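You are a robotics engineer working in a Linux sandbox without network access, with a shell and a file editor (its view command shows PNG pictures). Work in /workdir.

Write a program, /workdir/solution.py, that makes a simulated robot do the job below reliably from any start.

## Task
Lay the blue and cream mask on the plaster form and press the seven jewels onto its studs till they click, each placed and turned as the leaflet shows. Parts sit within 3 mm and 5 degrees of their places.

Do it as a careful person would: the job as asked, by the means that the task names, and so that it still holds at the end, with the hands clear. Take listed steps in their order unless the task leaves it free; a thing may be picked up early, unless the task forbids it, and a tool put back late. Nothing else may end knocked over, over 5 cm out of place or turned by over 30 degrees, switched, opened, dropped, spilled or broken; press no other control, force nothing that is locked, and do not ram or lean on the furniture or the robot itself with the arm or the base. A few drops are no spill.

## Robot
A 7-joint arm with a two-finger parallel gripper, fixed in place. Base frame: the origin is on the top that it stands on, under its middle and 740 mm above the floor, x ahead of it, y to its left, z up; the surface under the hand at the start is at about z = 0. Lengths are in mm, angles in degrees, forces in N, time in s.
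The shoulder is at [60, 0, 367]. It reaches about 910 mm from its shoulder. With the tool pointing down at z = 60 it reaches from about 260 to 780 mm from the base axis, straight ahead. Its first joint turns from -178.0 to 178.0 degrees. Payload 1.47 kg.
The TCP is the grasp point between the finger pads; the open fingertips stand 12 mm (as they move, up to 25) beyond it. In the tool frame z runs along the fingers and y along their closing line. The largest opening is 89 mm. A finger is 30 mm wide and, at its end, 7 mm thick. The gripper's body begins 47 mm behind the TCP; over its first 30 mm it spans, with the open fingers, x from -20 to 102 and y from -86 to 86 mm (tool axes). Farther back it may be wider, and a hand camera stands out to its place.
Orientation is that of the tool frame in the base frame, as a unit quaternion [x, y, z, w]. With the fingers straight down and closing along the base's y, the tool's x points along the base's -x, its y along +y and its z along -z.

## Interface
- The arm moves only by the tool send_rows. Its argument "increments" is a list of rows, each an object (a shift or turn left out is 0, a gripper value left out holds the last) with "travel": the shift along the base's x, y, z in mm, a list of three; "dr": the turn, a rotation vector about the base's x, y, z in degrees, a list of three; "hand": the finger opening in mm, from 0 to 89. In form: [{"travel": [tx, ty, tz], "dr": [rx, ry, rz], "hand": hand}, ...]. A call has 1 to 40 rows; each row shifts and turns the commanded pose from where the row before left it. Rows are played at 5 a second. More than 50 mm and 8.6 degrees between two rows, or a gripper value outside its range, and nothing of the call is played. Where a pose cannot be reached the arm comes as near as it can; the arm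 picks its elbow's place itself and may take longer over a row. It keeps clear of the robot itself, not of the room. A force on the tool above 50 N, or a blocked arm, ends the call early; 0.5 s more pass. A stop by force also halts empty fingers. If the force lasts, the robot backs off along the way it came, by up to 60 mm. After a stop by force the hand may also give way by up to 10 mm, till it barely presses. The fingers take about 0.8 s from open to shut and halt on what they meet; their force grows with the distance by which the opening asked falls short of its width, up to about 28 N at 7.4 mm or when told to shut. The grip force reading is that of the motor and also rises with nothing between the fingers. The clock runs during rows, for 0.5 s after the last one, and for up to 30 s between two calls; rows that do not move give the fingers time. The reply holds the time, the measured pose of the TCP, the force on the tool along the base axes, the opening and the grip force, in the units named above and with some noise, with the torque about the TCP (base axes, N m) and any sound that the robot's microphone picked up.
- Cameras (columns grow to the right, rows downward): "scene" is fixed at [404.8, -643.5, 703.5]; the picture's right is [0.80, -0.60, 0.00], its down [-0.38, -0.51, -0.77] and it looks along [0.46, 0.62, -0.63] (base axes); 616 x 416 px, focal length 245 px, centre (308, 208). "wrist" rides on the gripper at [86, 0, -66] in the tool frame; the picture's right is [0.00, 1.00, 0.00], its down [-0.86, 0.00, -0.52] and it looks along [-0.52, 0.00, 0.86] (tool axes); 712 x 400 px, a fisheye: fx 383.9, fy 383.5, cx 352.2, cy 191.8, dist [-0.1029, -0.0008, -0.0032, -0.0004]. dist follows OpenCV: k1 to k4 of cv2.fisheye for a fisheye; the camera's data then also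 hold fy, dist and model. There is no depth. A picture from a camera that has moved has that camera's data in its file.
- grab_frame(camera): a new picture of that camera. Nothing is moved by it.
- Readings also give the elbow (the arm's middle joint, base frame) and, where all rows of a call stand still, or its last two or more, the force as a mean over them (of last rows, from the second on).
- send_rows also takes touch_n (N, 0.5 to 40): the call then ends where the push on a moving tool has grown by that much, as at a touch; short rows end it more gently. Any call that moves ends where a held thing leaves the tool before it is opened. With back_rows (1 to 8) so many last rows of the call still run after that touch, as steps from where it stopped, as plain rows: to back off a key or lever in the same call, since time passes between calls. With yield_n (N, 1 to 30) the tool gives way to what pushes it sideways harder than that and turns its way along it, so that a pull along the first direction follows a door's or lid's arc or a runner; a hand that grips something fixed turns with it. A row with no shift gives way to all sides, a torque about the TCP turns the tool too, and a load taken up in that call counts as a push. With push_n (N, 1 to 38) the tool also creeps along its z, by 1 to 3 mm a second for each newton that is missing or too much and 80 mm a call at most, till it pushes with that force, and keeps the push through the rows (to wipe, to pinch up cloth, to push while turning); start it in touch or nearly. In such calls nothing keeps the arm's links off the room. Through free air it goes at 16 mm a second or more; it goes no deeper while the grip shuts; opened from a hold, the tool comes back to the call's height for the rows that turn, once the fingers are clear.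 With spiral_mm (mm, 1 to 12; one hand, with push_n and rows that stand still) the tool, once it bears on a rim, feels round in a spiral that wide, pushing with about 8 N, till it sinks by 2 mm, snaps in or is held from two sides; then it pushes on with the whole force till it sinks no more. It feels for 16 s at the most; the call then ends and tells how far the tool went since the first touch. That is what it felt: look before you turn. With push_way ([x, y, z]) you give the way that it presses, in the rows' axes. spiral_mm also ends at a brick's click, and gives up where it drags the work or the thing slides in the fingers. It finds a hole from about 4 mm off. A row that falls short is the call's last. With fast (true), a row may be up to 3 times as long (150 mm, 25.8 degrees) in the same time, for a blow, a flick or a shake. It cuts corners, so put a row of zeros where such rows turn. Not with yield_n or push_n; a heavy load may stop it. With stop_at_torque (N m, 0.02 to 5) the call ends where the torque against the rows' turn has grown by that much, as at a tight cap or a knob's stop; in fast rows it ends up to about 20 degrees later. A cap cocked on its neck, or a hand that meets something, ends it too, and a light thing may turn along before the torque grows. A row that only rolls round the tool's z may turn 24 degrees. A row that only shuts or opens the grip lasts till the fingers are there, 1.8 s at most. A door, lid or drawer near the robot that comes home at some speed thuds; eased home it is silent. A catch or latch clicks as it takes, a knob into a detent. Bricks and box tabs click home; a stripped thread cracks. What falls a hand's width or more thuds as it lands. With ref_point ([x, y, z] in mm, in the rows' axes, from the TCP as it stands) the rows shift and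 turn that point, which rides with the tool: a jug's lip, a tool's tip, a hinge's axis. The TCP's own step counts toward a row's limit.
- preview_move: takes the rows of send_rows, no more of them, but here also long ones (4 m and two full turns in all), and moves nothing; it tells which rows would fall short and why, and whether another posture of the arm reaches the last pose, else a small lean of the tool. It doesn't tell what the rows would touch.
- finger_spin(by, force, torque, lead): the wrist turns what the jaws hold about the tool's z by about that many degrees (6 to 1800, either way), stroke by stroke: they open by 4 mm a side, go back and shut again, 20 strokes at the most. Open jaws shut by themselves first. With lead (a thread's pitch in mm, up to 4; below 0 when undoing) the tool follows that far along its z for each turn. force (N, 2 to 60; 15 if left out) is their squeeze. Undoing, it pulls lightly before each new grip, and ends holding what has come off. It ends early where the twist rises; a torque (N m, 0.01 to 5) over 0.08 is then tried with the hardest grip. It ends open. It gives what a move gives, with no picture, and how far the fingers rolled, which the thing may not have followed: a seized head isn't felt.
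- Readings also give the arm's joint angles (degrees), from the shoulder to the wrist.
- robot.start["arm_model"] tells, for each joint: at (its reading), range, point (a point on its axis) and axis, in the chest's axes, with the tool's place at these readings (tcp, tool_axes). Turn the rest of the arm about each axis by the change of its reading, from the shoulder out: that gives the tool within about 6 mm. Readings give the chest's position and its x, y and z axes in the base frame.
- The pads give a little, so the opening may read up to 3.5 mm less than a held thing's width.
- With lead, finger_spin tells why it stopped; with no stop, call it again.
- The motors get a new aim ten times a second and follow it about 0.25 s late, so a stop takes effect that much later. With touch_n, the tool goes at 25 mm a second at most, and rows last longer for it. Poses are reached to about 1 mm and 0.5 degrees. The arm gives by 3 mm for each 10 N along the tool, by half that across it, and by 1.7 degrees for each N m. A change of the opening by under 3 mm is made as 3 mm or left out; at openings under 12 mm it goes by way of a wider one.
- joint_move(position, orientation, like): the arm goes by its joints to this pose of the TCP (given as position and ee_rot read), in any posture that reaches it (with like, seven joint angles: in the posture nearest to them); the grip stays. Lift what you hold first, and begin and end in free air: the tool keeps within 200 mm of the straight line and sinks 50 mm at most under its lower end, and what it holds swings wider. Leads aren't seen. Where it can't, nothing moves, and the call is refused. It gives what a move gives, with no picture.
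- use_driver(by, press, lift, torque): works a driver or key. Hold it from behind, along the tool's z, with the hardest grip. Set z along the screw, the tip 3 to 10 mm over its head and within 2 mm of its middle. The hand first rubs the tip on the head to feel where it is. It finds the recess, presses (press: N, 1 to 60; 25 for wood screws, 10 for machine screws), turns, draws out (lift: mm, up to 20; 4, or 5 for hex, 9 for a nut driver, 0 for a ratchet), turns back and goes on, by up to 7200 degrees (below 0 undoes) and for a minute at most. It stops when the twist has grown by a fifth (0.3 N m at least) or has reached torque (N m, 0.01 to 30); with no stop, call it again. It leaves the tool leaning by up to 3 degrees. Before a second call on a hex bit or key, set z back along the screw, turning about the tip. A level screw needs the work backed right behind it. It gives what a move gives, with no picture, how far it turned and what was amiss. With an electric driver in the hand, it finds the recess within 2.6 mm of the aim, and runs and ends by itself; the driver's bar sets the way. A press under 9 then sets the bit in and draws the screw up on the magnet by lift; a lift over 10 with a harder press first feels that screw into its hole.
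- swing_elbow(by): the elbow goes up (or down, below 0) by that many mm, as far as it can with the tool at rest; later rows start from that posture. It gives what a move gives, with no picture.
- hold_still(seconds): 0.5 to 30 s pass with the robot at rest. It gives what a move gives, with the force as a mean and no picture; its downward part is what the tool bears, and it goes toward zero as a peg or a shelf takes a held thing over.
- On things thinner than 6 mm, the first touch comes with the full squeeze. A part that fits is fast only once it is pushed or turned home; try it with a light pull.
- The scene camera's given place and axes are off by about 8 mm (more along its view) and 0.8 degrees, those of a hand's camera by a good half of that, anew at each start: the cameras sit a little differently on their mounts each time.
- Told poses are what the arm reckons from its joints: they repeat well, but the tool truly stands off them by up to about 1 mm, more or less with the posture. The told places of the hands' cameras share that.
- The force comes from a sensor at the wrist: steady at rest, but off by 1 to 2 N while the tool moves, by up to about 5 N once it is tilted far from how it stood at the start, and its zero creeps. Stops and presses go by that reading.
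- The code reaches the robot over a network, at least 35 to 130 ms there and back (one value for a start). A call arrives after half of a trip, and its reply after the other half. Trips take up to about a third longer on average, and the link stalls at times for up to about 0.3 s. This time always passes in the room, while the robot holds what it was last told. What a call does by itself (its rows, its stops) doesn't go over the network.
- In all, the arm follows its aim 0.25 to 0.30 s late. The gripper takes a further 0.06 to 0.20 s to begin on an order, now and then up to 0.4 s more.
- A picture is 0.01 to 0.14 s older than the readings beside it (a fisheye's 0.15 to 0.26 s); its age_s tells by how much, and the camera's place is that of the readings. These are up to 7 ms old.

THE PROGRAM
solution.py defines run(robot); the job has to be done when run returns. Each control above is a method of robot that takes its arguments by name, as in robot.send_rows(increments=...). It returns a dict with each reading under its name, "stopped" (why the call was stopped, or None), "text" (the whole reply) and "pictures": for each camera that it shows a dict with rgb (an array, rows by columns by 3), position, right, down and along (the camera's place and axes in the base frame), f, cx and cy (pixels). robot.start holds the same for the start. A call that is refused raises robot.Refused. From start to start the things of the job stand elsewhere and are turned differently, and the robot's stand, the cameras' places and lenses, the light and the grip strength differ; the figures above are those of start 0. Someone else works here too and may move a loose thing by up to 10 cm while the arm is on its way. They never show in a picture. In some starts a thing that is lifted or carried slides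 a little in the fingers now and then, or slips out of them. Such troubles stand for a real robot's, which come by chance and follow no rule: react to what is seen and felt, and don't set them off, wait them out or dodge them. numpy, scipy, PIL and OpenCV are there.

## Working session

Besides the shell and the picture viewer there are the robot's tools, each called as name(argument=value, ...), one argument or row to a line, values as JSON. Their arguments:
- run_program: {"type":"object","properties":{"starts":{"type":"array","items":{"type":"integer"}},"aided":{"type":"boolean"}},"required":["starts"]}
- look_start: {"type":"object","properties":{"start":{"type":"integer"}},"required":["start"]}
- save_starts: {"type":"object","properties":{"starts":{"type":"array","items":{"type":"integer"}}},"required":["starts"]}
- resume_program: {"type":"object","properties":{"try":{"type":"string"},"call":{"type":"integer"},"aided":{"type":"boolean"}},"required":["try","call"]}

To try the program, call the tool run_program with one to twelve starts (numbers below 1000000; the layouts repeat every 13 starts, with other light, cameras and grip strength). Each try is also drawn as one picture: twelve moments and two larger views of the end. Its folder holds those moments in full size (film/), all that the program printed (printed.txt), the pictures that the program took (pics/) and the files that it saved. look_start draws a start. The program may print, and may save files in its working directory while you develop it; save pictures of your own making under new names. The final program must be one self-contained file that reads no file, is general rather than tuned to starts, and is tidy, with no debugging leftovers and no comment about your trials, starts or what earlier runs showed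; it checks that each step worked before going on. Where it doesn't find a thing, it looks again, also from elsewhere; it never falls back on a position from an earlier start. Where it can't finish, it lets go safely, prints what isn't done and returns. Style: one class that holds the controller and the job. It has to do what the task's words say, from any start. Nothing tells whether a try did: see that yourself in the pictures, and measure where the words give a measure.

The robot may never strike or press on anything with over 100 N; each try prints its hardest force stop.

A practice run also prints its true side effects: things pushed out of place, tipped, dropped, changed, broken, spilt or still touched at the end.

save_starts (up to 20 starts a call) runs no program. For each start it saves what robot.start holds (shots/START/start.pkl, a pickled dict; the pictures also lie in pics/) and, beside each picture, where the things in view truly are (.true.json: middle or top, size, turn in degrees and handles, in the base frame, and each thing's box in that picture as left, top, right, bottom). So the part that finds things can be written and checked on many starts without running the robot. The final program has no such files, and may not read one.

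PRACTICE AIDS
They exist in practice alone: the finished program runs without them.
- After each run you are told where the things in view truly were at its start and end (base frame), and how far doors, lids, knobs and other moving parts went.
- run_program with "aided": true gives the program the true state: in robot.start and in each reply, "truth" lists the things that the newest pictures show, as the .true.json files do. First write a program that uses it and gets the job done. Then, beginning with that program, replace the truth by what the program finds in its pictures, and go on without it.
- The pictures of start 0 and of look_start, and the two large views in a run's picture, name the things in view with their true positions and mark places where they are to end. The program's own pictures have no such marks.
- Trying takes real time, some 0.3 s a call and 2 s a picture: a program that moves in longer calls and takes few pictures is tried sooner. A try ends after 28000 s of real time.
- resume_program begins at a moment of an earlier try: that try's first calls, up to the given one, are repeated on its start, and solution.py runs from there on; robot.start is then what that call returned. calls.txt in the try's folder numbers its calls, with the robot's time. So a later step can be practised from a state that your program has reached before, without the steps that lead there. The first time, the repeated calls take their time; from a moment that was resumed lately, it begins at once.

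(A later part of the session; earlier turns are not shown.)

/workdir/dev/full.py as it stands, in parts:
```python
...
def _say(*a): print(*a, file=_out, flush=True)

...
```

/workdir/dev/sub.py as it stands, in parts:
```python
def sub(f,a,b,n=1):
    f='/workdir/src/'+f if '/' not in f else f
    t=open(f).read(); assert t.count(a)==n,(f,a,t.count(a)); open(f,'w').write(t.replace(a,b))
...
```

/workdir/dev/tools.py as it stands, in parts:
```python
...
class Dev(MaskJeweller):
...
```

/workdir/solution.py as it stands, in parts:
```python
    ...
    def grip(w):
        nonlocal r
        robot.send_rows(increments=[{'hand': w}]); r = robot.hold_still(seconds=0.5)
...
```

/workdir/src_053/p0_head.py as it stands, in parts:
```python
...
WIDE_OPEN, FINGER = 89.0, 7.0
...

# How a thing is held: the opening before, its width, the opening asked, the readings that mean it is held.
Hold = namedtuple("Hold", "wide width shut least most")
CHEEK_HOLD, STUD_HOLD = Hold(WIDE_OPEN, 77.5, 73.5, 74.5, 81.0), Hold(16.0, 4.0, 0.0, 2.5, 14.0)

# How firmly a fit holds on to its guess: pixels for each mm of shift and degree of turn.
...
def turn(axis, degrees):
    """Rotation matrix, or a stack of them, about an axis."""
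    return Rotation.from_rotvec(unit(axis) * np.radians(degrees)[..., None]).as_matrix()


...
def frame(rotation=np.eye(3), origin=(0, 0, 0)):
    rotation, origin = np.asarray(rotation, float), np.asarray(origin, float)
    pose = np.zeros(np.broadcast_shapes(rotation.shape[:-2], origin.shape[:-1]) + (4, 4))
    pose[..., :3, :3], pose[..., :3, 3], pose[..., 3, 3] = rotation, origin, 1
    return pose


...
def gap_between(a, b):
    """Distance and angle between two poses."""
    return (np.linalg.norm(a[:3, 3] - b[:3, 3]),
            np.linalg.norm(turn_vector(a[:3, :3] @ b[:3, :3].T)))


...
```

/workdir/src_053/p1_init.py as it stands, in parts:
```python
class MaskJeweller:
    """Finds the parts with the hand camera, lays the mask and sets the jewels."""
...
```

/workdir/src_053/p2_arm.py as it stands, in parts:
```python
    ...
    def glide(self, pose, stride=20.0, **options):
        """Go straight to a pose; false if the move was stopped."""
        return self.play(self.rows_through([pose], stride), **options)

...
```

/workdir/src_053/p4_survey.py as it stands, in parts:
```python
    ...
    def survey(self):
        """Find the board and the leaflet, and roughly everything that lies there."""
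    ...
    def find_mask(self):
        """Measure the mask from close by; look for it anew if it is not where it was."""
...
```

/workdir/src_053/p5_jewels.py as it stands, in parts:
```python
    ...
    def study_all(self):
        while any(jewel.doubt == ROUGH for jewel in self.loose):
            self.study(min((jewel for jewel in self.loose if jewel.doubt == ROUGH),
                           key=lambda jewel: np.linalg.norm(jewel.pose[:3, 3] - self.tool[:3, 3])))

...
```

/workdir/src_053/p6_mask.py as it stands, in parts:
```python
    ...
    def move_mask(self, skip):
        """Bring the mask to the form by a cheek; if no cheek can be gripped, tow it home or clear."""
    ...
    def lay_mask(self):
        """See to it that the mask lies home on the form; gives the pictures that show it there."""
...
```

resume_program(
  try="054_start2007",
  call=100,
  aided=true,
)

```text
start 2007: the program ran to its end; ended at 323 s after 82 calls; force stops 0; side effects: none; picture: runs/061_start2007/film.png
truly, at the start (base frame, mm): plaster face form middle [302.0, 231.0, 37.0], turned -77.0 degrees; blue and cream mask middle [14.0, 276.0, 32.0], turned 6.0 degrees; red teardrop jewel middle [666.0, 295.0, 13.0], turned 111.0 degrees; green pointed jewel middle [187.0, 185.0, 16.0], turned 144.0 degrees; green pointed jewel middle [435.0, 159.0, 13.0], turned 59.0 degrees; purple round jewel middle [554.0, 258.0, 16.0], turned -50.0 degrees; purple round jewel middle [402.0, 288.0, 16.0], turned 36.0 degrees; orange square jewel middle [506.0, 350.0, 16.0], turned -145.0 degrees; orange square jewel middle [589.0, 361.0, 16.0], turned -106.0 degrees; jewel leaflet middle [269.0, 581.0, 133.0], turned 0.0 degrees; jewel project board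 middle [260.0, 295.0, 5.0], turned 0.0 degrees
truly, at the end (base frame, mm): plaster face form middle [302.0, 231.0, 37.0], turned -77.0 degrees; blue and cream mask middle [9.0, 271.0, 32.0], turned 7.0 degrees; red teardrop jewel middle [666.0, 295.0, 13.0], turned 111.0 degrees; green pointed jewel middle [187.0, 185.0, 16.0], turned 144.0 degrees; green pointed jewel middle [504.0, 103.0, 7.0], turned 70.0 degrees; purple round jewel middle [554.0, 258.0, 16.0], turned -50.0 degrees; purple round jewel middle [402.0, 288.0, 16.0], turned 36.0 degrees; orange square jewel middle [506.0, 350.0, 16.0], turned -145.0 degrees; orange square jewel middle [589.0, 361.0, 16.0], turned -106.0 degrees; jewel project board middle [260.0, 295.0, 5.0], turned 0.0 degrees; jewel leaflet middle [269.0, 581.0, 133.0], turned 0.0 degrees
[{'name': 'blue and cream mask', 'centre': [14.0, 276.0, 32.0], 'size': [190.0, 94.0, 47.0], 'yaw': 6.0, 'tilt': 0, 'foot_top_z': [9.0, 56.0]}]
over [50.7, 297.4, 77.4] F [-0.7, 0.1, 0.0] w 15.5 None
touch w16 [50.5, 298.1, 68.6] F [-0.7, 0.4, 1.4] w 15.5 stopped in row 16: the force on the tool changed by as much as was ask
  still [50.6, 298.0, 68.7] F [-0.7, 0.7, 1.4] w 15.5 None
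over [49.7, 297.5, 76.9] F [-0.8, 0.4, 0.1] w 9.6 None
touch w9 [51.9, 298.2, 68.6] F [-1.2, 0.4, 0.7] w 9.6 stopped in row 15: the force on the tool changed by as much as was ask
  still [51.9, 298.2, 68.6] F [-1.3, 0.6, 0.7] w 9.6 None
at 68.5 [51.2, 297.9, 68.5] F [-0.9, -0.3, 1.6] w 15.5 None
  shut [51.1, 298.2, 68.1] F [-0.6, 0.5, 0.6] w 5.0 None
  out [56.8, 307.9, 68.5] F [-0.5, 0.3, 0.8] w 5.0 None
  back [50.1, 297.6, 68.5] F [-0.8, 0.6, 0.5] w 5.0 None
  open [50.1, 297.6, 68.5] F [-0.4, 0.6, 0.9] w 15.8 None
     [([11.0, 272.0, 32.0], 6.0)]
at 69.0 [51.1, 297.9, 68.3] F [-0.4, 0.4, 1.4] w 15.8 None
  shut [51.0, 297.5, 68.3] F [-0.7, 0.3, 0.3] w 5.0 None
  out [56.7, 308.1, 69.2] F [-0.6, 0.4, 0.1] w 5.0 None
  back [50.8, 297.5, 68.4] F [-1.0, 0.1, 0.7] w 5.0 None
  open [50.8, 297.6, 68.6] F [-0.9, 0.6, 1.1] w 15.8 None
     [([12.0, 274.0, 32.0], 7.0)]
at 69.5 [50.6, 298.7, 69.8] F [-0.7, 0.2, 0.4] w 15.8 None
  shut [50.9, 298.8, 71.0] F [-0.3, 0.2, 4.1] w 0.0 None
  out [51.2, 299.3, 71.3] F [-0.9, -0.6, 4.5] w 0.0 stopped in row 2: the force on the tool changed by as much as was aske
  back [51.2, 298.8, 71.1] F [-0.5, -0.8, 4.0] w 0.0 stopped in row 1: the held thing left the tool; the commanded pose is 
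  open [51.2, 298.8, 71.1] F [-0.6, -0.3, 4.1] w 15.8 None
     [([16.0, 283.0, 32.0], 8.0)]
at 70.0 [50.3, 298.1, 70.1] F [-0.6, 1.6, 5.0] w 16.5 None
  shut [50.5, 295.3, 68.2] F [-0.7, 0.0, 0.9] w 5.0 None
  out [57.0, 308.3, 70.1] F [-0.9, -0.1, 0.3] w 5.0 None
  back [50.7, 297.8, 69.8] F [-0.8, 0.0, 0.1] w 5.0 None
  open [50.7, 297.8, 69.8] F [-0.8, -0.1, 0.5] w 15.8 None
     [([13.0, 277.0, 32.0], 7.0)]
at 70.5 [50.5, 297.4, 70.4] F [-0.6, 0.0, 0.5] w 15.8 None
  shut [50.9, 297.9, 71.1] F [-0.8, -0.4, 3.3] w 0.0 None
  out [56.6, 307.4, 70.8] F [-1.6, -1.8, 4.4] w 0.0 None
  back [51.4, 300.4, 70.8] F [0.3, 1.8, 4.5] w 0.0 None
  open [51.4, 300.9, 72.0] F [-0.7, 0.2, 3.8] w 15.8 None
     [([9.0, 271.0, 32.0], 7.0)]
```

```bash
cd /workdir && cat dev/sub.py && diff <(cat src/p*.py) <(cat src_053/p*.py) && echo src_same && grep -n "Hold\b\|Hold(" src/*.py && grep -n "def take(" -A16 src/*.py
```

```text
def sub(f,a,b,n=1):
    f='/workdir/src/'+f if '/' not in f else f
    t=open(f).read(); assert t.count(a)==n,(f,a,t.count(a)); open(f,'w').write(t.replace(a,b))
def cut(f,a,b,new):
    """replace from the start of a up to the start of b (None: to the end)"""
    f='/workdir/src/'+f if '/' not in f else f
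    t=open(f).read(); i=t.index(a); j=len(t) if b is None else t.index(b,i+1); open(f,'w').write(t[:i]+new+t[j:])
src_same
src/p0_head.py:80:Hold = namedtuple("Hold", "wide width shut least most")
src/p0_head.py:81:CHEEK_HOLD, STUD_HOLD = Hold(WIDE_OPEN, 77.5, 73.5, 74.5, 81.0), Hold(16.0, 4.0, 0.0, 2.5, 14.0)
src/p0_head.py:305:    return Hold(width + play, width, 0.0, width - doubt, width + doubt)
src/p6_mask.py:25:    def take(self, grasp, hold):
src/p6_mask.py-26-        """Go in to a grasp and shut; true if a thing of the right width is held."""
src/p6_mask.py-27-        self.glide(grasp @ frame(origin=-22 * Z), 10.0)
src/p6_mask.py-28-        if self.glide(grasp, 4.0, touch_n=7):
src/p6_mask.py-29-            self.settle_at(grasp)
src/p6_mask.py-30-        elif gap_between(self.tool, grasp)[0] < 2.5:
src/p6_mask.py-31-            self.back_off(1.0)
src/p6_mask.py-32-        if gap_between(self.tool, grasp)[0] < 3.5:
src/p6_mask.py-33-            self.grip(hold.shut)
src/p6_mask.py-34-            if self.holds(hold):
src/p6_mask.py-35-                return True
src/p6_mask.py-36-            self.grip(hold.wide)
src/p6_mask.py-37-        self.back_off()
src/p6_mask.py-38-        return False
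src/p6_mask.py-39-
src/p6_mask.py-40-    def release(self, opening):
src/p6_mask.py-41-        self.grip(opening)
```

```bash
cd /workdir && cat > dev/e11.py <<'F'
from sub import *
sub('p0_head.py', '''# How a thing is held: the opening before, its width, the opening asked, the readings that mean it is held.
Hold = namedtuple("Hold", "wide width shut least most")
CHEEK_HOLD, STUD_HOLD = Hold(WIDE_OPEN, 77.5, 73.5, 74.5, 81.0), Hold(16.0, 4.0, 0.0, 2.5, 14.0)
''', '''# How a thing is held: the opening before, its width, the opening asked, the readings that mean it is held,
# and how much deeper the fingertips feel for its foot before they shut.
Hold = namedtuple("Hold", "wide width shut least most deeper", defaults=[0.0])
CHEEK_HOLD, STUD_HOLD = Hold(WIDE_OPEN, 77.5, 73.5, 74.5, 81.0), Hold(10.0, 4.0, 0.0, 2.5, 14.0, 4.0)
''')
sub('p6_mask.py', '''        if gap_between(self.tool, grasp)[0] < 3.5:
            self.grip(hold.shut)
''', '''        if gap_between(self.tool, grasp)[0] < 3.5:
            if hold.deeper:
                self.glide(grasp @ frame(origin=hold.deeper * Z), 0.7, touch_n=3)
            self.grip(hold.shut)
''')
F
dev/py dev/e11.py && cat >> dev/full.py <<'F'
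def _grip(s, w):
    stud = s.opening < 12 and w == 0 and s.mask is not None and not s.set and s.opening > 6
    if stud: _say('   stud grip from', s.reply['position'], s.reply['contact_force'], s.opening, 'mask z %.1f' % s.mask[2, 3])
    MaskJeweller.grip(s, w)
    if stud: _say('   stud grip to  ', s.reply['position'], s.reply['contact_force'], s.opening)
Dev.grip = _grip
F
dev/mk.sh full && python3 dev/lint.py; cat > dev/tow_only.py <<'F'
F
cp solution.py /tmp/full.py && python3 - <<'F'
t=open('/workdir/solution.py').read()
t+='''

def _short(s):
    s.survey()
    s.lay_mask()
    _say('laid', s.laid)
Dev.work = _short
'''
open('/workdir/solution.py','w').write(t)
F
```

```text
unused ['__init__']
attrs once []
unused local board_edges {'eye'}
unused local finger_edges {'eye'}
```

run_program(
  starts=[2007,2012,2014,18,23,25],
  aided=true,
)

```text
start 2007: the program ran to its end; ended at 174 s after 92 calls; force stops 0; side effects: none; picture: runs/062_start2007/film.png
truly, at the start (base frame, mm): plaster face form middle [302.0, 231.0, 37.0], turned -77.0 degrees; blue and cream mask middle [14.0, 276.0, 32.0], turned 6.0 degrees; red teardrop jewel middle [666.0, 295.0, 13.0], turned 111.0 degrees; green pointed jewel middle [187.0, 185.0, 16.0], turned 144.0 degrees; green pointed jewel middle [435.0, 159.0, 13.0], turned 59.0 degrees; purple round jewel middle [554.0, 258.0, 16.0], turned -50.0 degrees; purple round jewel middle [402.0, 288.0, 16.0], turned 36.0 degrees; orange square jewel middle [506.0, 350.0, 16.0], turned -145.0 degrees; orange square jewel middle [589.0, 361.0, 16.0], turned -106.0 degrees; jewel leaflet middle [269.0, 581.0, 133.0], turned 0.0 degrees; jewel project board middle [260.0, 295.0, 5.0], turned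 0.0 degrees
truly, at the end (base frame, mm): plaster face form middle [302.0, 231.0, 37.0], turned -77.0 degrees; blue and cream mask middle [304.0, 231.0, 46.0], turned -76.0 degrees; red teardrop jewel middle [666.0, 295.0, 13.0], turned 111.0 degrees; green pointed jewel middle [187.0, 185.0, 16.0], turned 144.0 degrees; green pointed jewel middle [435.0, 159.0, 13.0], turned 59.0 degrees; purple round jewel middle [554.0, 258.0, 16.0], turned -50.0 degrees; purple round jewel middle [402.0, 288.0, 16.0], turned 36.0 degrees; orange square jewel middle [506.0, 350.0, 16.0], turned -145.0 degrees; orange square jewel middle [589.0, 361.0, 16.0], turned -106.0 degrees; jewel project board middle [260.0, 295.0, 5.0], turned 0.0 degrees; jewel leaflet middle [269.0, 581.0, 133.0], turned 0.0 degrees
Not done: stud 1 lacks its red jewel; stud 2 lacks its green jewel; stud 3 lacks its green jewel; stud 4 lacks its purple jewel; stud 5 lacks its purple jewel; stud 6 lacks its orange jewel; stud 7 lacks its orange jewel.

start 2012: the program ran to its end; ended at 161 s after 95 calls; force stops 0; side effects: none; picture: runs/062_start2012/film.png
truly, at the start (base frame, mm): plaster face form middle [260.0, 259.0, 37.0], turned 0.0 degrees; blue and cream mask middle [14.0, 276.0, 32.0], turned 6.0 degrees; red teardrop jewel middle [657.0, 280.0, 16.0], turned -75.0 degrees; green pointed jewel middle [223.0, 139.0, 7.0], turned -27.0 degrees; green pointed jewel middle [582.0, 344.0, 16.0], turned -142.0 degrees; purple round jewel middle [392.0, 156.0, 11.0], turned -78.0 degrees; purple round jewel middle [420.0, 411.0, 16.0], turned 167.0 degrees; orange square jewel middle [514.0, 157.0, 11.0], turned -122.0 degrees; orange square jewel middle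 [406.0, 195.0, 16.0], turned -26.0 degrees; jewel project board middle [260.0, 295.0, 5.0], turned 0.0 degrees; jewel leaflet middle [224.0, 572.0, 133.0], turned 2.0 degrees
truly, at the end (base frame, mm): plaster face form middle [260.0, 259.0, 37.0], turned 0.0 degrees; blue and cream mask middle [260.0, 261.0, 46.0], turned 0.0 degrees; red teardrop jewel middle [657.0, 280.0, 16.0], turned -75.0 degrees; green pointed jewel middle [223.0, 139.0, 7.0], turned -27.0 degrees; green pointed jewel middle [582.0, 344.0, 16.0], turned -142.0 degrees; purple round jewel middle [392.0, 156.0, 11.0], turned -78.0 degrees; purple round jewel middle [420.0, 411.0, 16.0], turned 167.0 degrees; orange square jewel middle [514.0, 157.0, 11.0], turned -122.0 degrees; orange square jewel middle [406.0, 195.0, 16.0], turned -26.0 degrees; jewel project board middle [260.0, 295.0, 5.0], turned 0.0 degrees; jewel leaflet middle [224.0, 572.0, 133.0], turned 2.0 degrees
Not done: stud 1 lacks its red jewel; stud 2 lacks its green jewel; stud 3 lacks its green jewel; stud 4 lacks its purple jewel; stud 5 lacks its purple jewel; stud 6 lacks its orange jewel; stud 7 lacks its orange jewel.

start 2014: the program ran to its end; ended at 122 s after 76 calls; force stops 0; side effects: none; picture: runs/062_start2014/film.png
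truly, at the start (base frame, mm): plaster face form middle [342.0, 133.0, 35.0], turned -70.0 degrees; blue and cream mask middle [93.0, 257.0, 32.0], turned 7.0 degrees; red teardrop jewel middle [743.0, 286.0, 14.0], turned 64.0 degrees; green pointed jewel middle [182.0, 175.0, 16.0], turned 175.0 degrees; green pointed jewel middle [682.0, 346.0, 16.0], turned -73.0 degrees; purple round jewel middle [638.0, 166.0, 16.0], turned 56.0 degrees; purple round jewel middle [318.0, 327.0, 16.0], turned -171.0 degrees; orange square jewel middle [448.0, 186.0, 16.0], turned 109.0 degrees; orange square jewel middle [512.0, 197.0, 16.0], turned 106.0 degrees; jewel leaflet middle [288.0, 564.0, 133.0], turned 4.0 degrees; jewel project board middle [339.0, 280.0, 5.0], turned 1.0 degrees
truly, at the end (base frame, mm): plaster face form middle [342.0, 133.0, 35.0], turned -70.0 degrees; blue and cream mask middle [344.0, 133.0, 45.0], turned -70.0 degrees; red teardrop jewel middle [743.0, 286.0, 14.0], turned 64.0 degrees; green pointed jewel middle [182.0, 175.0, 16.0], turned 175.0 degrees; green pointed jewel middle [682.0, 346.0, 16.0], turned -73.0 degrees; purple round jewel middle [638.0, 166.0, 16.0], turned 56.0 degrees; purple round jewel middle [318.0, 327.0, 16.0], turned -171.0 degrees; orange square jewel middle [448.0, 186.0, 16.0], turned 109.0 degrees; orange square jewel middle [512.0, 197.0, 16.0], turned 106.0 degrees; jewel project board middle [339.0, 280.0, 5.0], turned 1.0 degrees; jewel leaflet middle [288.0, 564.0, 133.0], turned 4.0 degrees
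Not done: stud 1 lacks its red jewel; stud 2 lacks its green jewel; stud 3 lacks its green jewel; stud 4 lacks its purple jewel; stud 5 lacks its purple jewel; stud 6 lacks its orange jewel; stud 7 lacks its orange jewel.

start 18: the program ran to its end; ended at 227 s after 129 calls; force stops 0; side effects: none; picture: runs/062_start18/film.png
truly, at the start (base frame, mm): plaster face form middle [302.0, 231.0, 37.0], turned -77.0 degrees; blue and cream mask middle [14.0, 276.0, 32.0], turned 6.0 degrees; red teardrop jewel middle [666.0, 295.0, 13.0], turned 111.0 degrees; green pointed jewel middle [187.0, 185.0, 16.0], turned 144.0 degrees; green pointed jewel middle [435.0, 159.0, 13.0], turned 59.0 degrees; purple round jewel middle [554.0, 258.0, 16.0], turned -50.0 degrees; purple round jewel middle [402.0, 288.0, 16.0], turned 36.0 degrees; orange square jewel middle [506.0, 350.0, 16.0], turned -145.0 degrees; orange square jewel middle [589.0, 361.0, 16.0], turned -106.0 degrees
truly, at the end (base frame, mm): plaster face form middle [302.0, 231.0, 37.0], turned -77.0 degrees; blue and cream mask middle [304.0, 231.0, 46.0], turned -76.0 degrees; red teardrop jewel middle [666.0, 295.0, 13.0], turned 111.0 degrees; green pointed jewel middle [187.0, 185.0, 16.0], turned 144.0 degrees; green pointed jewel middle [435.0, 159.0, 13.0], turned 59.0 degrees; purple round jewel middle [554.0, 258.0, 16.0], turned -50.0 degrees; purple round jewel middle [402.0, 288.0, 16.0], turned 36.0 degrees; orange square jewel middle [506.0, 350.0, 16.0], turned -145.0 degrees; orange square jewel middle [589.0, 361.0, 16.0], turned -106.0 degrees; jewel project board middle [260.0, 295.0, 5.0], turned 0.0 degrees; jewel leaflet middle [269.0, 581.0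, 133.0], turned 0.0 degrees
Not done: stud 1 lacks its red jewel; stud 2 lacks its green jewel; stud 3 lacks its green jewel; stud 4 lacks its purple jewel; stud 5 lacks its purple jewel; stud 6 lacks its orange jewel; stud 7 lacks its orange jewel.

start 23: the program ran to its end; ended at 162 s after 94 calls; force stops 0; side effects: none; picture: runs/062_start23/film.png
truly, at the start (base frame, mm): plaster face form middle [260.0, 259.0, 37.0], turned 0.0 degrees; blue and cream mask middle [14.0, 276.0, 32.0], turned 6.0 degrees; red teardrop jewel middle [657.0, 280.0, 16.0], turned -75.0 degrees; green pointed jewel middle [223.0, 139.0, 7.0], turned -27.0 degrees; green pointed jewel middle [582.0, 344.0, 16.0], turned -142.0 degrees; purple round jewel middle [392.0, 156.0, 11.0], turned -78.0 degrees; purple round jewel middle [420.0, 411.0, 16.0], turned 167.0 degrees; orange square jewel middle [514.0, 157.0, 11.0], turned -122.0 degrees; orange square jewel middle [406.0, 195.0, 16.0], turned -26.0 degrees
truly, at the end (base frame, mm): plaster face form middle [260.0, 259.0, 37.0], turned 0.0 degrees; blue and cream mask middle [260.0, 261.0, 46.0], turned 0.0 degrees; red teardrop jewel middle [657.0, 280.0, 16.0], turned -75.0 degrees; green pointed jewel middle [223.0, 139.0, 7.0], turned -27.0 degrees; green pointed jewel middle [582.0, 344.0, 16.0], turned -142.0 degrees; purple round jewel middle [392.0, 156.0, 11.0], turned -78.0 degrees; purple round jewel middle [420.0, 411.0, 16.0], turned 167.0 degrees; orange square jewel middle [514.0, 157.0, 11.0], turned -122.0 degrees; orange square jewel middle [406.0, 195.0, 16.0], turned -26.0 degrees; jewel project board middle [260.0, 295.0, 5.0], turned 0.0 degrees; jewel leaflet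 middle [224.0, 572.0, 133.0], turned 2.0 degrees
Not done: stud 1 lacks its red jewel; stud 2 lacks its green jewel; stud 3 lacks its green jewel; stud 4 lacks its purple jewel; stud 5 lacks its purple jewel; stud 6 lacks its orange jewel; stud 7 lacks its orange jewel.

start 25: the program ran to its end; ended at 113 s after 67 calls; force stops 0; side effects: none; picture: runs/062_start25/film.png
truly, at the start (base frame, mm): plaster face form middle [342.0, 133.0, 35.0], turned -70.0 degrees; blue and cream mask middle [93.0, 257.0, 32.0], turned 7.0 degrees; red teardrop jewel middle [743.0, 286.0, 14.0], turned 64.0 degrees; green pointed jewel middle [182.0, 175.0, 16.0], turned 175.0 degrees; green pointed jewel middle [682.0, 346.0, 16.0], turned -73.0 degrees; purple round jewel middle [638.0, 166.0, 16.0], turned 56.0 degrees; purple round jewel middle [318.0, 327.0, 16.0], turned -171.0 degrees; orange square jewel middle [448.0, 186.0, 16.0], turned 109.0 degrees; orange square jewel middle [512.0, 197.0, 16.0], turned 106.0 degrees; jewel project board middle [339.0, 280.0, 5.0], turned 1.0 degrees; jewel leaflet middle [288.0, 564.0, 133.0], turned 4.0 degrees
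truly, at the end (base frame, mm): plaster face form middle [342.0, 133.0, 35.0], turned -70.0 degrees; blue and cream mask middle [344.0, 133.0, 45.0], turned -70.0 degrees; red teardrop jewel middle [743.0, 286.0, 14.0], turned 64.0 degrees; green pointed jewel middle [182.0, 175.0, 16.0], turned 175.0 degrees; green pointed jewel middle [682.0, 346.0, 16.0], turned -73.0 degrees; purple round jewel middle [638.0, 166.0, 16.0], turned 56.0 degrees; purple round jewel middle [318.0, 327.0, 16.0], turned -171.0 degrees; orange square jewel middle [448.0, 186.0, 16.0], turned 109.0 degrees; orange square jewel middle [512.0, 197.0, 16.0], turned 106.0 degrees; jewel project board middle [339.0, 280.0, 5.0], turned 1.0 degrees; jewel leaflet middle [288.0, 564.0, 133.0], turned 4.0 degrees
Not done: stud 1 lacks its red jewel; stud 2 lacks its green jewel; stud 3 lacks its green jewel; stud 4 lacks its purple jewel; stud 5 lacks its purple jewel; stud 6 lacks its orange jewel; stud 7 lacks its orange jewel.
```

```bash
cd /workdir && for r in runs/062_*; do echo "== $r"; grep -E "stud grip|take|tow_mask|find_mask|carry|stopped|FAILED|HEARD|laid" $r/trace.txt | cut -c1-150; done
```

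```text
== runs/062_start18
[36|11] find_mask [ 14.1 276.1  10.3] yaw 6.0 tilt 0.2{blue a [ 14 276  32] y6 t0} 0.93
[47|12] play stopped: stopped in row 4: the force on the tool changed by as much as was asked; the commanded pose now lies on the row's line, as far a
   stud grip from [51.3, 298.6, 68.5] [0.4, -0.3, 0.9] 9.4 mask z 10.3
   stud grip to   [51.2, 298.5, 68.5] [-0.2, 0.0, 0.0] 4.7
[49|12] take True want 4.0 got 4.7
[53|12] tow_mask True [ 30.2 302.4  10.1] yaw 6.0 tilt 0.1
[64|15] find_mask [ 29.6 301.4  10.2] yaw 6.2 tilt 0.1{blue a [ 30 301  32] y6 t0} 0.93
[74|16] take True want 77.5 got 77.0
[76|16] play stopped: stopped in row 7: the held thing left the tool; the commanded pose is now the measured one
[76|16] travel FAILED [309.7 176.2  86.2] yaw -76.4 tilt 160.1 stopped in row 7: the held thing left the tool; the commanded pose is now the measured 
[79|16] carry_mask height 6 form agreement 0.93
[97|22] find_mask [ 81.3 376.2  10. ] yaw -2.3 tilt 0.4{blue a [ 81 376  32] y-2 t0} 0.89
[107|23] take True want 77.5 got 76.7
[119|24] carry_mask height 6 form agreement 0.56
[128|27] find_mask [303.8 231.3  24. ] yaw -76.5 tilt 0.2{blue a [304 231  46] y-76 t0} 0.92
laid True
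== runs/062_start2007
[35|11] find_mask [ 13.7 276.   10.6] yaw 6.0 tilt 0.2{blue a [ 14 276  32] y6 t0} 0.93
[46|12] play stopped: stopped in row 6: the force on the tool changed by as much as was asked; the commanded pose now lies on the row's line, as far a
   stud grip from [52.0, 298.1, 68.2] [-0.5, 0.3, 1.0] 9.6 mask z 10.6
   stud grip to   [52.1, 298.0, 68.4] [-0.2, 0.1, 0.7] 5.0
[48|12] take True want 4.0 got 5.0
[52|12] tow_mask True [ 28.6 303.   10.6] yaw 6.0 tilt 0.2
[63|15] find_mask [ 27.4 302.2  10.3] yaw 6.0 tilt 0.3{blue a [ 28 302  32] y6 t0} 0.94
[70|16] take True want 77.5 got 76.6
[82|17] carry_mask height 6 form agreement 0.62
[91|20] find_mask [303.9 231.8  24.1] yaw -76.5 tilt 0.2{blue a [304 231  46] y-76 t0} 0.90
laid True
== runs/062_start2012
[35|11] find_mask [ 13.8 275.5  10.3] yaw 5.9 tilt 0.3{blue a [ 14 276  32] y6 t0} 0.94
[46|12] play stopped: stopped in row 6: the force on the tool changed by as much as was asked; the commanded pose now lies on the row's line, as far a
   stud grip from [51.9, 297.9, 67.9] [0.3, -0.6, 1.8] 10.5 mask z 10.3
   stud grip to   [51.9, 298.0, 68.2] [0.4, 0.0, 0.9] 4.9
[48|12] take True want 4.0 got 4.9
[52|12] tow_mask True [ 28.7 301.4  10.2] yaw 6.0 tilt 0.2
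[63|15] find_mask [ 27.7 302.   10.4] yaw 6.1 tilt 0.3{blue a [ 28 302  32] y6 t0} 0.95
[73|16] take True want 77.5 got 76.3
[85|17] carry_mask height 6 form agreement 0.71
[94|20] find_mask [259.9 260.6  24.4] yaw -0.1 tilt 0.1{blue a [260 261  46] y0 t0} 0.94
laid True
== runs/062_start2014
[44|14] find_mask [ 93.  257.7  10.7] yaw 6.8 tilt 0.1{blue a [ 93 257  32] y7 t0} 0.83
[54|15] take True want 77.5 got 76.4
[66|16] carry_mask height 6 form agreement 0.63
[75|19] find_mask [343.6 135.5  23.1] yaw -69.9 tilt 4.6{blue a [344 133  45] y-70 t4} 0.92
laid True
== runs/062_start23
[37|11] find_mask [ 14.1 275.9  10.5] yaw 6.0 tilt 0.1{blue a [ 14 276  32] y6 t0} 0.95
[42|12] tow_mask True [ 14.1 275.9  10.5] yaw 6.0 tilt 0.1
[62|18] find_mask [ 48.9 321.4  10. ] yaw 5.8 tilt 0.1{blue a [ 49 321  32] y6 t0} 0.93
[72|19] take True want 77.5 got 76.3
[84|20] carry_mask height 6 form agreement 0.66
[93|23] find_mask [260.  260.9  24.4] yaw 0.0 tilt 0.1{blue a [260 261  46] y0 t0} 0.89
laid True
== runs/062_start25
[35|11] find_mask [ 92.4 256.9  10.3] yaw 7.0 tilt 0.1{blue a [ 93 257  32] y7 t0} 0.77
[45|12] take True want 77.5 got 76.8
[57|13] carry_mask height 9 form agreement 0.52
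[66|16] find_mask [343.  134.9  23.4] yaw -69.7 tilt 4.3{blue a [344 133  45] y-70 t4} 0.76
laid True
```

```bash
cd /workdir && cp /tmp/full.py solution.py && cat >> solution.py <<'F'


def _short(s):
    s.survey()
    s.study_all()
    seed = int(abs(s.form[0, 3]) + abs(s.form[1, 3])) % 4
    off = frame(turn(Z, (7, -6, 3, -4)[seed]), ((5, -8, 8), (-7, 6, 8), (0, 10, 8), (9, -4, 8))[seed])
    true_seat = MaskJeweller.mask_seat
    s.find_mask()
    Dev.mask_seat = lambda s: true_seat(s) @ off
    s.move_mask(0)
    Dev.mask_seat = true_seat
    s.lay_mask()
    _say('laid', s.laid)
Dev.work = _short
F
```

```text
(no output)
```

run_program(
  starts=[1,2,4,6,8,11],
  aided=true,
)

```text
start 1: the program ran to its end; ended at 258 s after 151 calls; force stops 0; side effects: none; picture: runs/063_start1/film.png
truly, at the start (base frame, mm): plaster face form middle [425.0, 155.0, 36.0], turned -79.0 degrees; blue and cream mask middle [145.0, 315.0, 32.0], turned -174.0 degrees; red teardrop jewel middle [710.0, 171.0, 16.0], turned 150.0 degrees; green pointed jewel middle [635.0, 229.0, 16.0], turned -34.0 degrees; green pointed jewel middle [722.0, 403.0, 16.0], turned -168.0 degrees; purple round jewel middle [653.0, 406.0, 16.0], turned 177.0 degrees; purple round jewel middle [426.0, 292.0, 16.0], turned -39.0 degrees; orange square jewel middle [712.0, 251.0, 16.0], turned -78.0 degrees; orange square jewel middle [517.0, 268.0, 16.0], turned 127.0 degrees; jewel leaflet middle [333.0, 569.0, 133.0], turned -1.0 degrees; jewel project board middle [380.0, 289.0, 5.0], turned 2.0 degrees
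truly, at the end (base frame, mm): plaster face form middle [425.0, 155.0, 36.0], turned -79.0 degrees; blue and cream mask middle [427.0, 155.0, 46.0], turned -79.0 degrees; red teardrop jewel middle [710.0, 171.0, 16.0], turned 150.0 degrees; green pointed jewel middle [638.0, 302.0, 16.0], turned -31.0 degrees; green pointed jewel middle [722.0, 403.0, 16.0], turned -168.0 degrees; purple round jewel middle [653.0, 406.0, 16.0], turned 177.0 degrees; purple round jewel middle [426.0, 292.0, 16.0], turned -39.0 degrees; orange square jewel middle [712.0, 251.0, 16.0], turned -78.0 degrees; orange square jewel middle [517.0, 268.0, 16.0], turned 127.0 degrees; jewel project board middle [380.0, 289.0, 5.0], turned 2.0 degrees; jewel leaflet middle [333.0, 569.0, 133.0], turned -1.0 degrees
Not done: stud 1 lacks its red jewel; stud 2 lacks its green jewel; stud 3 lacks its green jewel; stud 4 lacks its purple jewel; stud 5 lacks its purple jewel; stud 6 lacks its orange jewel; stud 7 lacks its orange jewel.

start 2: the program ran to its end; ended at 305 s after 169 calls; force stops 0; side effects: none; picture: runs/063_start2/film.png
truly, at the start (base frame, mm): plaster face form middle [418.0, 174.0, 37.0], turned -147.0 degrees; blue and cream mask middle [120.0, 260.0, 32.0], turned 8.0 degrees; red teardrop jewel middle [653.0, 366.0, 16.0], turned -45.0 degrees; green pointed jewel middle [773.0, 270.0, 13.0], turned 18.0 degrees; green pointed jewel middle [568.0, 217.0, 16.0], turned -37.0 degrees; purple round jewel middle [697.0, 190.0, 16.0], turned -170.0 degrees; purple round jewel middle [582.0, 352.0, 16.0], turned -124.0 degrees; orange square jewel middle [731.0, 326.0, 16.0], turned 174.0 degrees; orange square jewel middle [633.0, 458.0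, 8.0], turned 99.0 degrees
truly, at the end (base frame, mm): plaster face form middle [418.0, 174.0, 37.0], turned -147.0 degrees; blue and cream mask middle [420.0, 172.0, 46.0], turned -147.0 degrees; red teardrop jewel middle [653.0, 366.0, 16.0], turned -45.0 degrees; green pointed jewel middle [773.0, 270.0, 13.0], turned 18.0 degrees; green pointed jewel middle [568.0, 217.0, 16.0], turned -37.0 degrees; purple round jewel middle [697.0, 190.0, 16.0], turned -170.0 degrees; purple round jewel middle [582.0, 352.0, 16.0], turned -124.0 degrees; orange square jewel middle [731.0, 326.0, 16.0], turned 174.0 degrees; orange square jewel middle [633.0, 458.0, 8.0], turned 99.0 degrees; jewel project board middle [366.0, 288.0, 5.0], turned 2.0 degrees; jewel leaflet middle [454.0, 575.0, 133.0], turned 2.0 degrees
Not done: stud 1 lacks its red jewel; stud 2 lacks its green jewel; stud 3 lacks its green jewel; stud 4 lacks its purple jewel; stud 5 lacks its purple jewel; stud 6 lacks its orange jewel; stud 7 lacks its orange jewel.

start 4: the program ran to its end; ended at 281 s after 159 calls; force stops 0; side effects: none; picture: runs/063_start4/film.png
truly, at the start (base frame, mm): plaster face form middle [310.0, 259.0, 37.0], turned 0.0 degrees; blue and cream mask middle [81.0, 368.0, 32.0], turned -176.0 degrees; red teardrop jewel middle [603.0, 357.0, 16.0], turned 110.0 degrees; green pointed jewel middle [447.0, 269.0, 16.0], turned -94.0 degrees; green pointed jewel middle [414.0, 177.0, 16.0], turned 2.0 degrees; purple round jewel middle [265.0, 134.0, 7.0], turned -59.0 degrees; purple round jewel middle [503.0, 400.0, 16.0], turned -127.0 degrees; orange square jewel middle [678.0, 303.0, 16.0], turned -128.0 degrees; orange square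 jewel middle [511.0, 204.0, 16.0], turned 104.0 degrees; jewel project board middle [310.0, 295.0, 5.0], turned 0.0 degrees
truly, at the end (base frame, mm): plaster face form middle [310.0, 259.0, 37.0], turned 0.0 degrees; blue and cream mask middle [310.0, 261.0, 46.0], turned 0.0 degrees; red teardrop jewel middle [603.0, 357.0, 16.0], turned 110.0 degrees; green pointed jewel middle [447.0, 269.0, 16.0], turned -94.0 degrees; green pointed jewel middle [414.0, 177.0, 16.0], turned 2.0 degrees; purple round jewel middle [265.0, 134.0, 7.0], turned -59.0 degrees; purple round jewel middle [503.0, 400.0, 16.0], turned -127.0 degrees; orange square jewel middle [678.0, 303.0, 16.0], turned -128.0 degrees; orange square jewel middle [511.0, 204.0, 16.0], turned 104.0 degrees; jewel project board middle [310.0, 295.0, 5.0], turned 0.0 degrees; jewel leaflet middle [216.0, 575.0, 133.0], turned 3.0 degrees
Not done: stud 1 lacks its red jewel; stud 2 lacks its green jewel; stud 3 lacks its green jewel; stud 4 lacks its purple jewel; stud 5 lacks its purple jewel; stud 6 lacks its orange jewel; stud 7 lacks its orange jewel.

start 6: the program ran to its end; ended at 306 s after 162 calls; force stops 0; side effects: none; picture: runs/063_start6/film.png
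truly, at the start (base frame, mm): plaster face form middle [229.0, -336.0, 37.0], turned -46.0 degrees; blue and cream mask middle [256.0, -73.0, 32.0], turned -82.0 degrees; red teardrop jewel middle [192.0, -626.0, 16.0], turned 51.0 degrees; green pointed jewel middle [336.0, -637.0, 16.0], turned -77.0 degrees; green pointed jewel middle [238.0, -692.0, 16.0], turned -104.0 degrees; purple round jewel middle [191.0, -711.0, 16.0], turned 52.0 degrees; purple round jewel middle [363.0, -391.0, 16.0], turned 72.0 degrees; orange square jewel middle [395.0, -630.0, 16.0], turned -48.0 degrees; orange square jewel middle [294.0, -608.0, 16.0], turned -33.0 degrees; jewel project board middle [285.0, -319.0, 5.0], turned -88.0 degrees; jewel leaflet middle [578.0, -424.0, 133.0], turned -88.0 degrees
truly, at the end (base frame, mm): plaster face form middle [229.0, -336.0, 37.0], turned -46.0 degrees; blue and cream mask middle [230.0, -335.0, 46.0], turned -46.0 degrees; red teardrop jewel middle [192.0, -626.0, 16.0], turned 51.0 degrees; green pointed jewel middle [336.0, -637.0, 16.0], turned -77.0 degrees; green pointed jewel middle [238.0, -692.0, 16.0], turned -104.0 degrees; purple round jewel middle [191.0, -711.0, 16.0], turned 52.0 degrees; purple round jewel middle [363.0, -391.0, 16.0], turned 72.0 degrees; orange square jewel middle [294.0, -608.0, 16.0], turned -33.0 degrees; jewel project board middle [285.0, -319.0, 5.0], turned -88.0 degrees; jewel leaflet middle [578.0, -424.0, 133.0], turned -88.0 degrees
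Not done: stud 1 lacks its red jewel; stud 2 lacks its green jewel; stud 3 lacks its green jewel; stud 4 lacks its purple jewel; stud 5 lacks its purple jewel; stud 6 lacks its orange jewel; stud 7 lacks its orange jewel.

start 8: the program ran to its end; ended at 293 s after 160 calls; force stops 0; side effects: none; picture: runs/063_start8/film.png
truly, at the start (base frame, mm): plaster face form middle [429.0, -44.0, 37.0], turned 121.0 degrees; blue and cream mask middle [267.0, 103.0, 32.0], turned -37.0 degrees; red teardrop jewel middle [713.0, -304.0, 16.0], turned -141.0 degrees; green pointed jewel middle [593.0, -401.0, 8.0], turned 109.0 degrees; green pointed jewel middle [759.0, -125.0, 8.0], turned -64.0 degrees; purple round jewel middle [402.0, -187.0, 11.0], turned 8.0 degrees; purple round jewel middle [565.0, -141.0, 16.0], turned 22.0 degrees; orange square jewel middle [635.0, -231.0, 16.0], turned -97.0 degrees; orange square jewel middle [518.0, -329.0, 8.0], turned 18.0 degrees
truly, at the end (base frame, mm): plaster face form middle [429.0, -44.0, 37.0], turned 121.0 degrees; blue and cream mask middle [427.0, -45.0, 46.0], turned 121.0 degrees; red teardrop jewel middle [713.0, -304.0, 16.0], turned -141.0 degrees; green pointed jewel middle [593.0, -401.0, 8.0], turned 109.0 degrees; green pointed jewel middle [759.0, -125.0, 8.0], turned -64.0 degrees; purple round jewel middle [402.0, -187.0, 11.0], turned 8.0 degrees; purple round jewel middle [565.0, -141.0, 16.0], turned 22.0 degrees; orange square jewel middle [635.0, -231.0, 16.0], turned -97.0 degrees; orange square jewel middle [518.0, -329.0, 8.0], turned 18.0 degrees; jewel project board middle [460.0, -51.0, 5.0], turned -43.0 degrees; jewel leaflet middle [705.0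, 96.0, 133.0], turned -43.0 degrees
Not done: stud 1 lacks its red jewel; stud 2 lacks its green jewel; stud 3 lacks its green jewel; stud 4 lacks its purple jewel; stud 5 lacks its purple jewel; stud 6 lacks its orange jewel; stud 7 lacks its orange jewel.

start 11: the program ran to its end; ended at 308 s after 159 calls; force stops 0; side effects: none; picture: runs/063_start11/film.png
truly, at the start (base frame, mm): plaster face form middle [370.0, 264.0, 37.0], turned 0.0 degrees; blue and cream mask middle [119.0, 356.0, 32.0], turned -14.0 degrees; red teardrop jewel middle [646.0, 410.0, 16.0], turned 11.0 degrees; green pointed jewel middle [753.0, 225.0, 16.0], turned -102.0 degrees; green pointed jewel middle [404.0, 174.0, 16.0], turned 137.0 degrees; purple round jewel middle [346.0, 161.0, 11.0], turned 26.0 degrees; purple round jewel middle [449.0, 412.0, 16.0], turned 76.0 degrees; orange square jewel middle [634.0, 171.0, 16.0], turned -129.0 degrees; orange square jewel middle [601.0, 402.0, 16.0], turned 23.0 degrees; jewel leaflet middle [401.0, 563.0, 133.0], turned -4.0 degrees; jewel project board middle [371.0, 300.0, 5.0], turned 0.0 degrees
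truly, at the end (base frame, mm): plaster face form middle [370.0, 264.0, 37.0], turned 0.0 degrees; blue and cream mask middle [370.0, 266.0, 46.0], turned 0.0 degrees; green pointed jewel middle [753.0, 225.0, 16.0], turned -102.0 degrees; green pointed jewel middle [404.0, 174.0, 16.0], turned 137.0 degrees; purple round jewel middle [346.0, 161.0, 11.0], turned 26.0 degrees; purple round jewel middle [449.0, 412.0, 16.0], turned 76.0 degrees; orange square jewel middle [634.0, 171.0, 16.0], turned -129.0 degrees; jewel project board middle [371.0, 300.0, 5.0], turned 0.0 degrees; jewel leaflet middle [401.0, 563.0, 133.0], turned -4.0 degrees
Not done: stud 1 lacks its red jewel; stud 2 lacks its green jewel; stud 3 lacks its green jewel; stud 4 lacks its purple jewel; stud 5 lacks its purple jewel; stud 6 lacks its orange jewel; stud 7 lacks its orange jewel.
```

```bash
cd /workdir && for r in runs/063_*; do echo "== $r"; grep -E "stud grip|take|tow_mask|find_mask|follow_form|carry|stopped|FAILED|HEARD|laid" $r/trace.txt | cut -c1-130; done
```

```text
== runs/063_start1
[97|32] find_mask [144.8 315.4  10.3] yaw -174.0 tilt 0.0{blue a [145 315  32] y-174 t0} 0.95
[105|33] take True want 77.5 got 75.9
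[107|33] play stopped: stopped in row 4: the held thing left the tool; the commanded pose is now the measured one
[107|33] travel FAILED [415.7 206.8  99.3] yaw -76.3 tilt 164.5 stopped in row 4: the held thing left the tool; the commanded pose
[110|33] carry_mask height 1 form agreement 0.98
[119|36] find_mask [151.7 315.5  10. ] yaw -173.3 tilt 0.3{blue a [151 315  32] y-173 t0} 0.90
[129|37] take True want 77.5 got 75.9
[141|38] carry_mask height 6 form agreement 0.65
[150|41] find_mask [427.  156.8  23.7] yaw -79.0 tilt 5.0{blue a [427 155  46] y-79 t5} 0.87
[150|41] follow_form rel seat [ 0.2  0.2 -0.8] [ 0.2  0.1 -0.1]
laid True
== runs/063_start11
[97|32] find_mask [118.7 356.5   9.7] yaw -13.7 tilt 0.1{blue a [119 356  32] y-14 t0} 0.95
[109|33] take True want 77.5 got 76.0
[121|34] carry_mask height 1 form agreement 0.36
[130|37] find_mask [370.  272.8  31.1] yaw 2.4 tilt 7.1{blue a [370 276  54] y2 t7} 0.92
[130|37] follow_form rel seat [-0.1  7.5  6.5] [-6.6  0.3  2.9]
[141|38] play stopped: stopped in row 6: the force on the tool changed by as much as was asked; the commanded pose now lies on the
   stud grip from [369.8, 302.6, 88.3] [0.1, 0.1, 0.6] 9.9 mask z 31.1
   stud grip to   [369.7, 302.8, 88.7] [0.0, 0.8, 1.4] 4.7
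[143|38] take True want 4.0 got 4.7
[147|38] tow_mask True [370.6 265.8  24.5] yaw -0.4 tilt 0.7
[158|41] find_mask [370.6 265.4  24. ] yaw -0.3 tilt 0.2{blue a [370 266  46] y0 t0} 0.92
[158|41] follow_form rel seat [ 0.5  0.3 -0.7] [0.1 0.2 0.1]
laid True
== runs/063_start2
[106|35] find_mask [120.5 260.   10. ] yaw 8.1 tilt 0.1{blue a [120 260  32] y8 t0} 0.81
[116|36] take True want 77.5 got 77.2
[128|37] carry_mask height 3 form agreement 0.38
[137|40] find_mask [425.8 172.3  32.3] yaw -152.7 tilt 5.3{blue a [428 172  54] y-153 t5} 0.90
[137|40] follow_form rel seat [-5.2  3.8  7. ] [-3.8 -3.3 -5.8]
[147|41] take True want 77.5 got 77.2
[159|42] carry_mask height 6 form agreement 0.44
[168|45] find_mask [419.5 172.1  23.8] yaw -146.9 tilt 0.1{blue a [420 172  46] y-147 t0} 0.92
[168|45] follow_form rel seat [-0.1  0.5 -0.7] [ 0.3 -0.1 -0. ]
laid True
== runs/063_start4
[96|32] find_mask [ 80.7 368.4  11.3] yaw -176.1 tilt 0.1{blue a [ 81 368  32] y-176 t0} 0.94
[106|33] take True want 77.5 got 76.4
[118|34] carry_mask height 1 form agreement 0.50
[127|37] find_mask [304.5 264.5  33.6] yaw -6.1 tilt 5.4{blue a [303 266  54] y-6 t5} 0.96
[127|37] follow_form rel seat [-4.9  3.9  7.5] [-3.9 -3.  -6. ]
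[137|38] take True want 77.5 got 76.4
[149|39] carry_mask height 6 form agreement 0.52
[158|42] find_mask [310.1 260.7  24.9] yaw 0.0 tilt 0.2{blue a [310 261  46] y0 t0} 0.85
[158|42] follow_form rel seat [ 0.   0.5 -0.8] [-0.2 -0.   0.1]
laid True
== runs/063_start6
[99|32] find_mask [254.8 -73.2   9.8] yaw -81.5 tilt 0.3{blue a [256 -73  32] y-82 t0} 0.92
[109|33] take True want 77.5 got 76.8
[121|34] carry_mask height 1 form agreement 0.61
[130|37] find_mask [ 231.7 -340.7   32.9] yaw -50.9 tilt 3.0{blue a [ 233 -342   55] y-51 t3} 0.83
[130|37] follow_form rel seat [ 6.5 -3.4  7.9] [ 0.1  3.2 -4.9]
[140|38] take True want 77.5 got 76.8
[152|39] carry_mask height 6 form agreement 0.58
[161|42] find_mask [ 230.1 -333.9   24.1] yaw -46.1 tilt 0.1{blue a [ 230 -335   46] y-46 t0} 0.92
[161|42] follow_form rel seat [ 0.2  0.5 -0.7] [ 0.1  0.1 -0.1]
laid True
== runs/063_start8
[95|32] find_mask [266.2 103.1   9.9] yaw -37.0 tilt 0.3{blue a [267 103  32] y-37 t0} 0.93
[105|33] take True want 77.5 got 76.8
[117|34] carry_mask height 1 form agreement 0.54
[128|37] find_mask [431.9 -38.3  33.3] yaw 127.5 tilt 3.1{blue a [433 -37  56] y128 t3} 0.91
[128|37] follow_form rel seat [ 3.3 -7.3  8.4] [2.8 1.6 6.2]
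[138|38] take True want 77.5 got 76.0
[150|39] carry_mask height 6 form agreement 0.48
[159|42] find_mask [427.1 -44.6  23.8] yaw 121.2 tilt 0.3{blue a [427 -45  46] y121 t0} 0.92
[159|42] follow_form rel seat [ 0.5  0.4 -0.8] [ 0.   0.2 -0.1]
laid True
```

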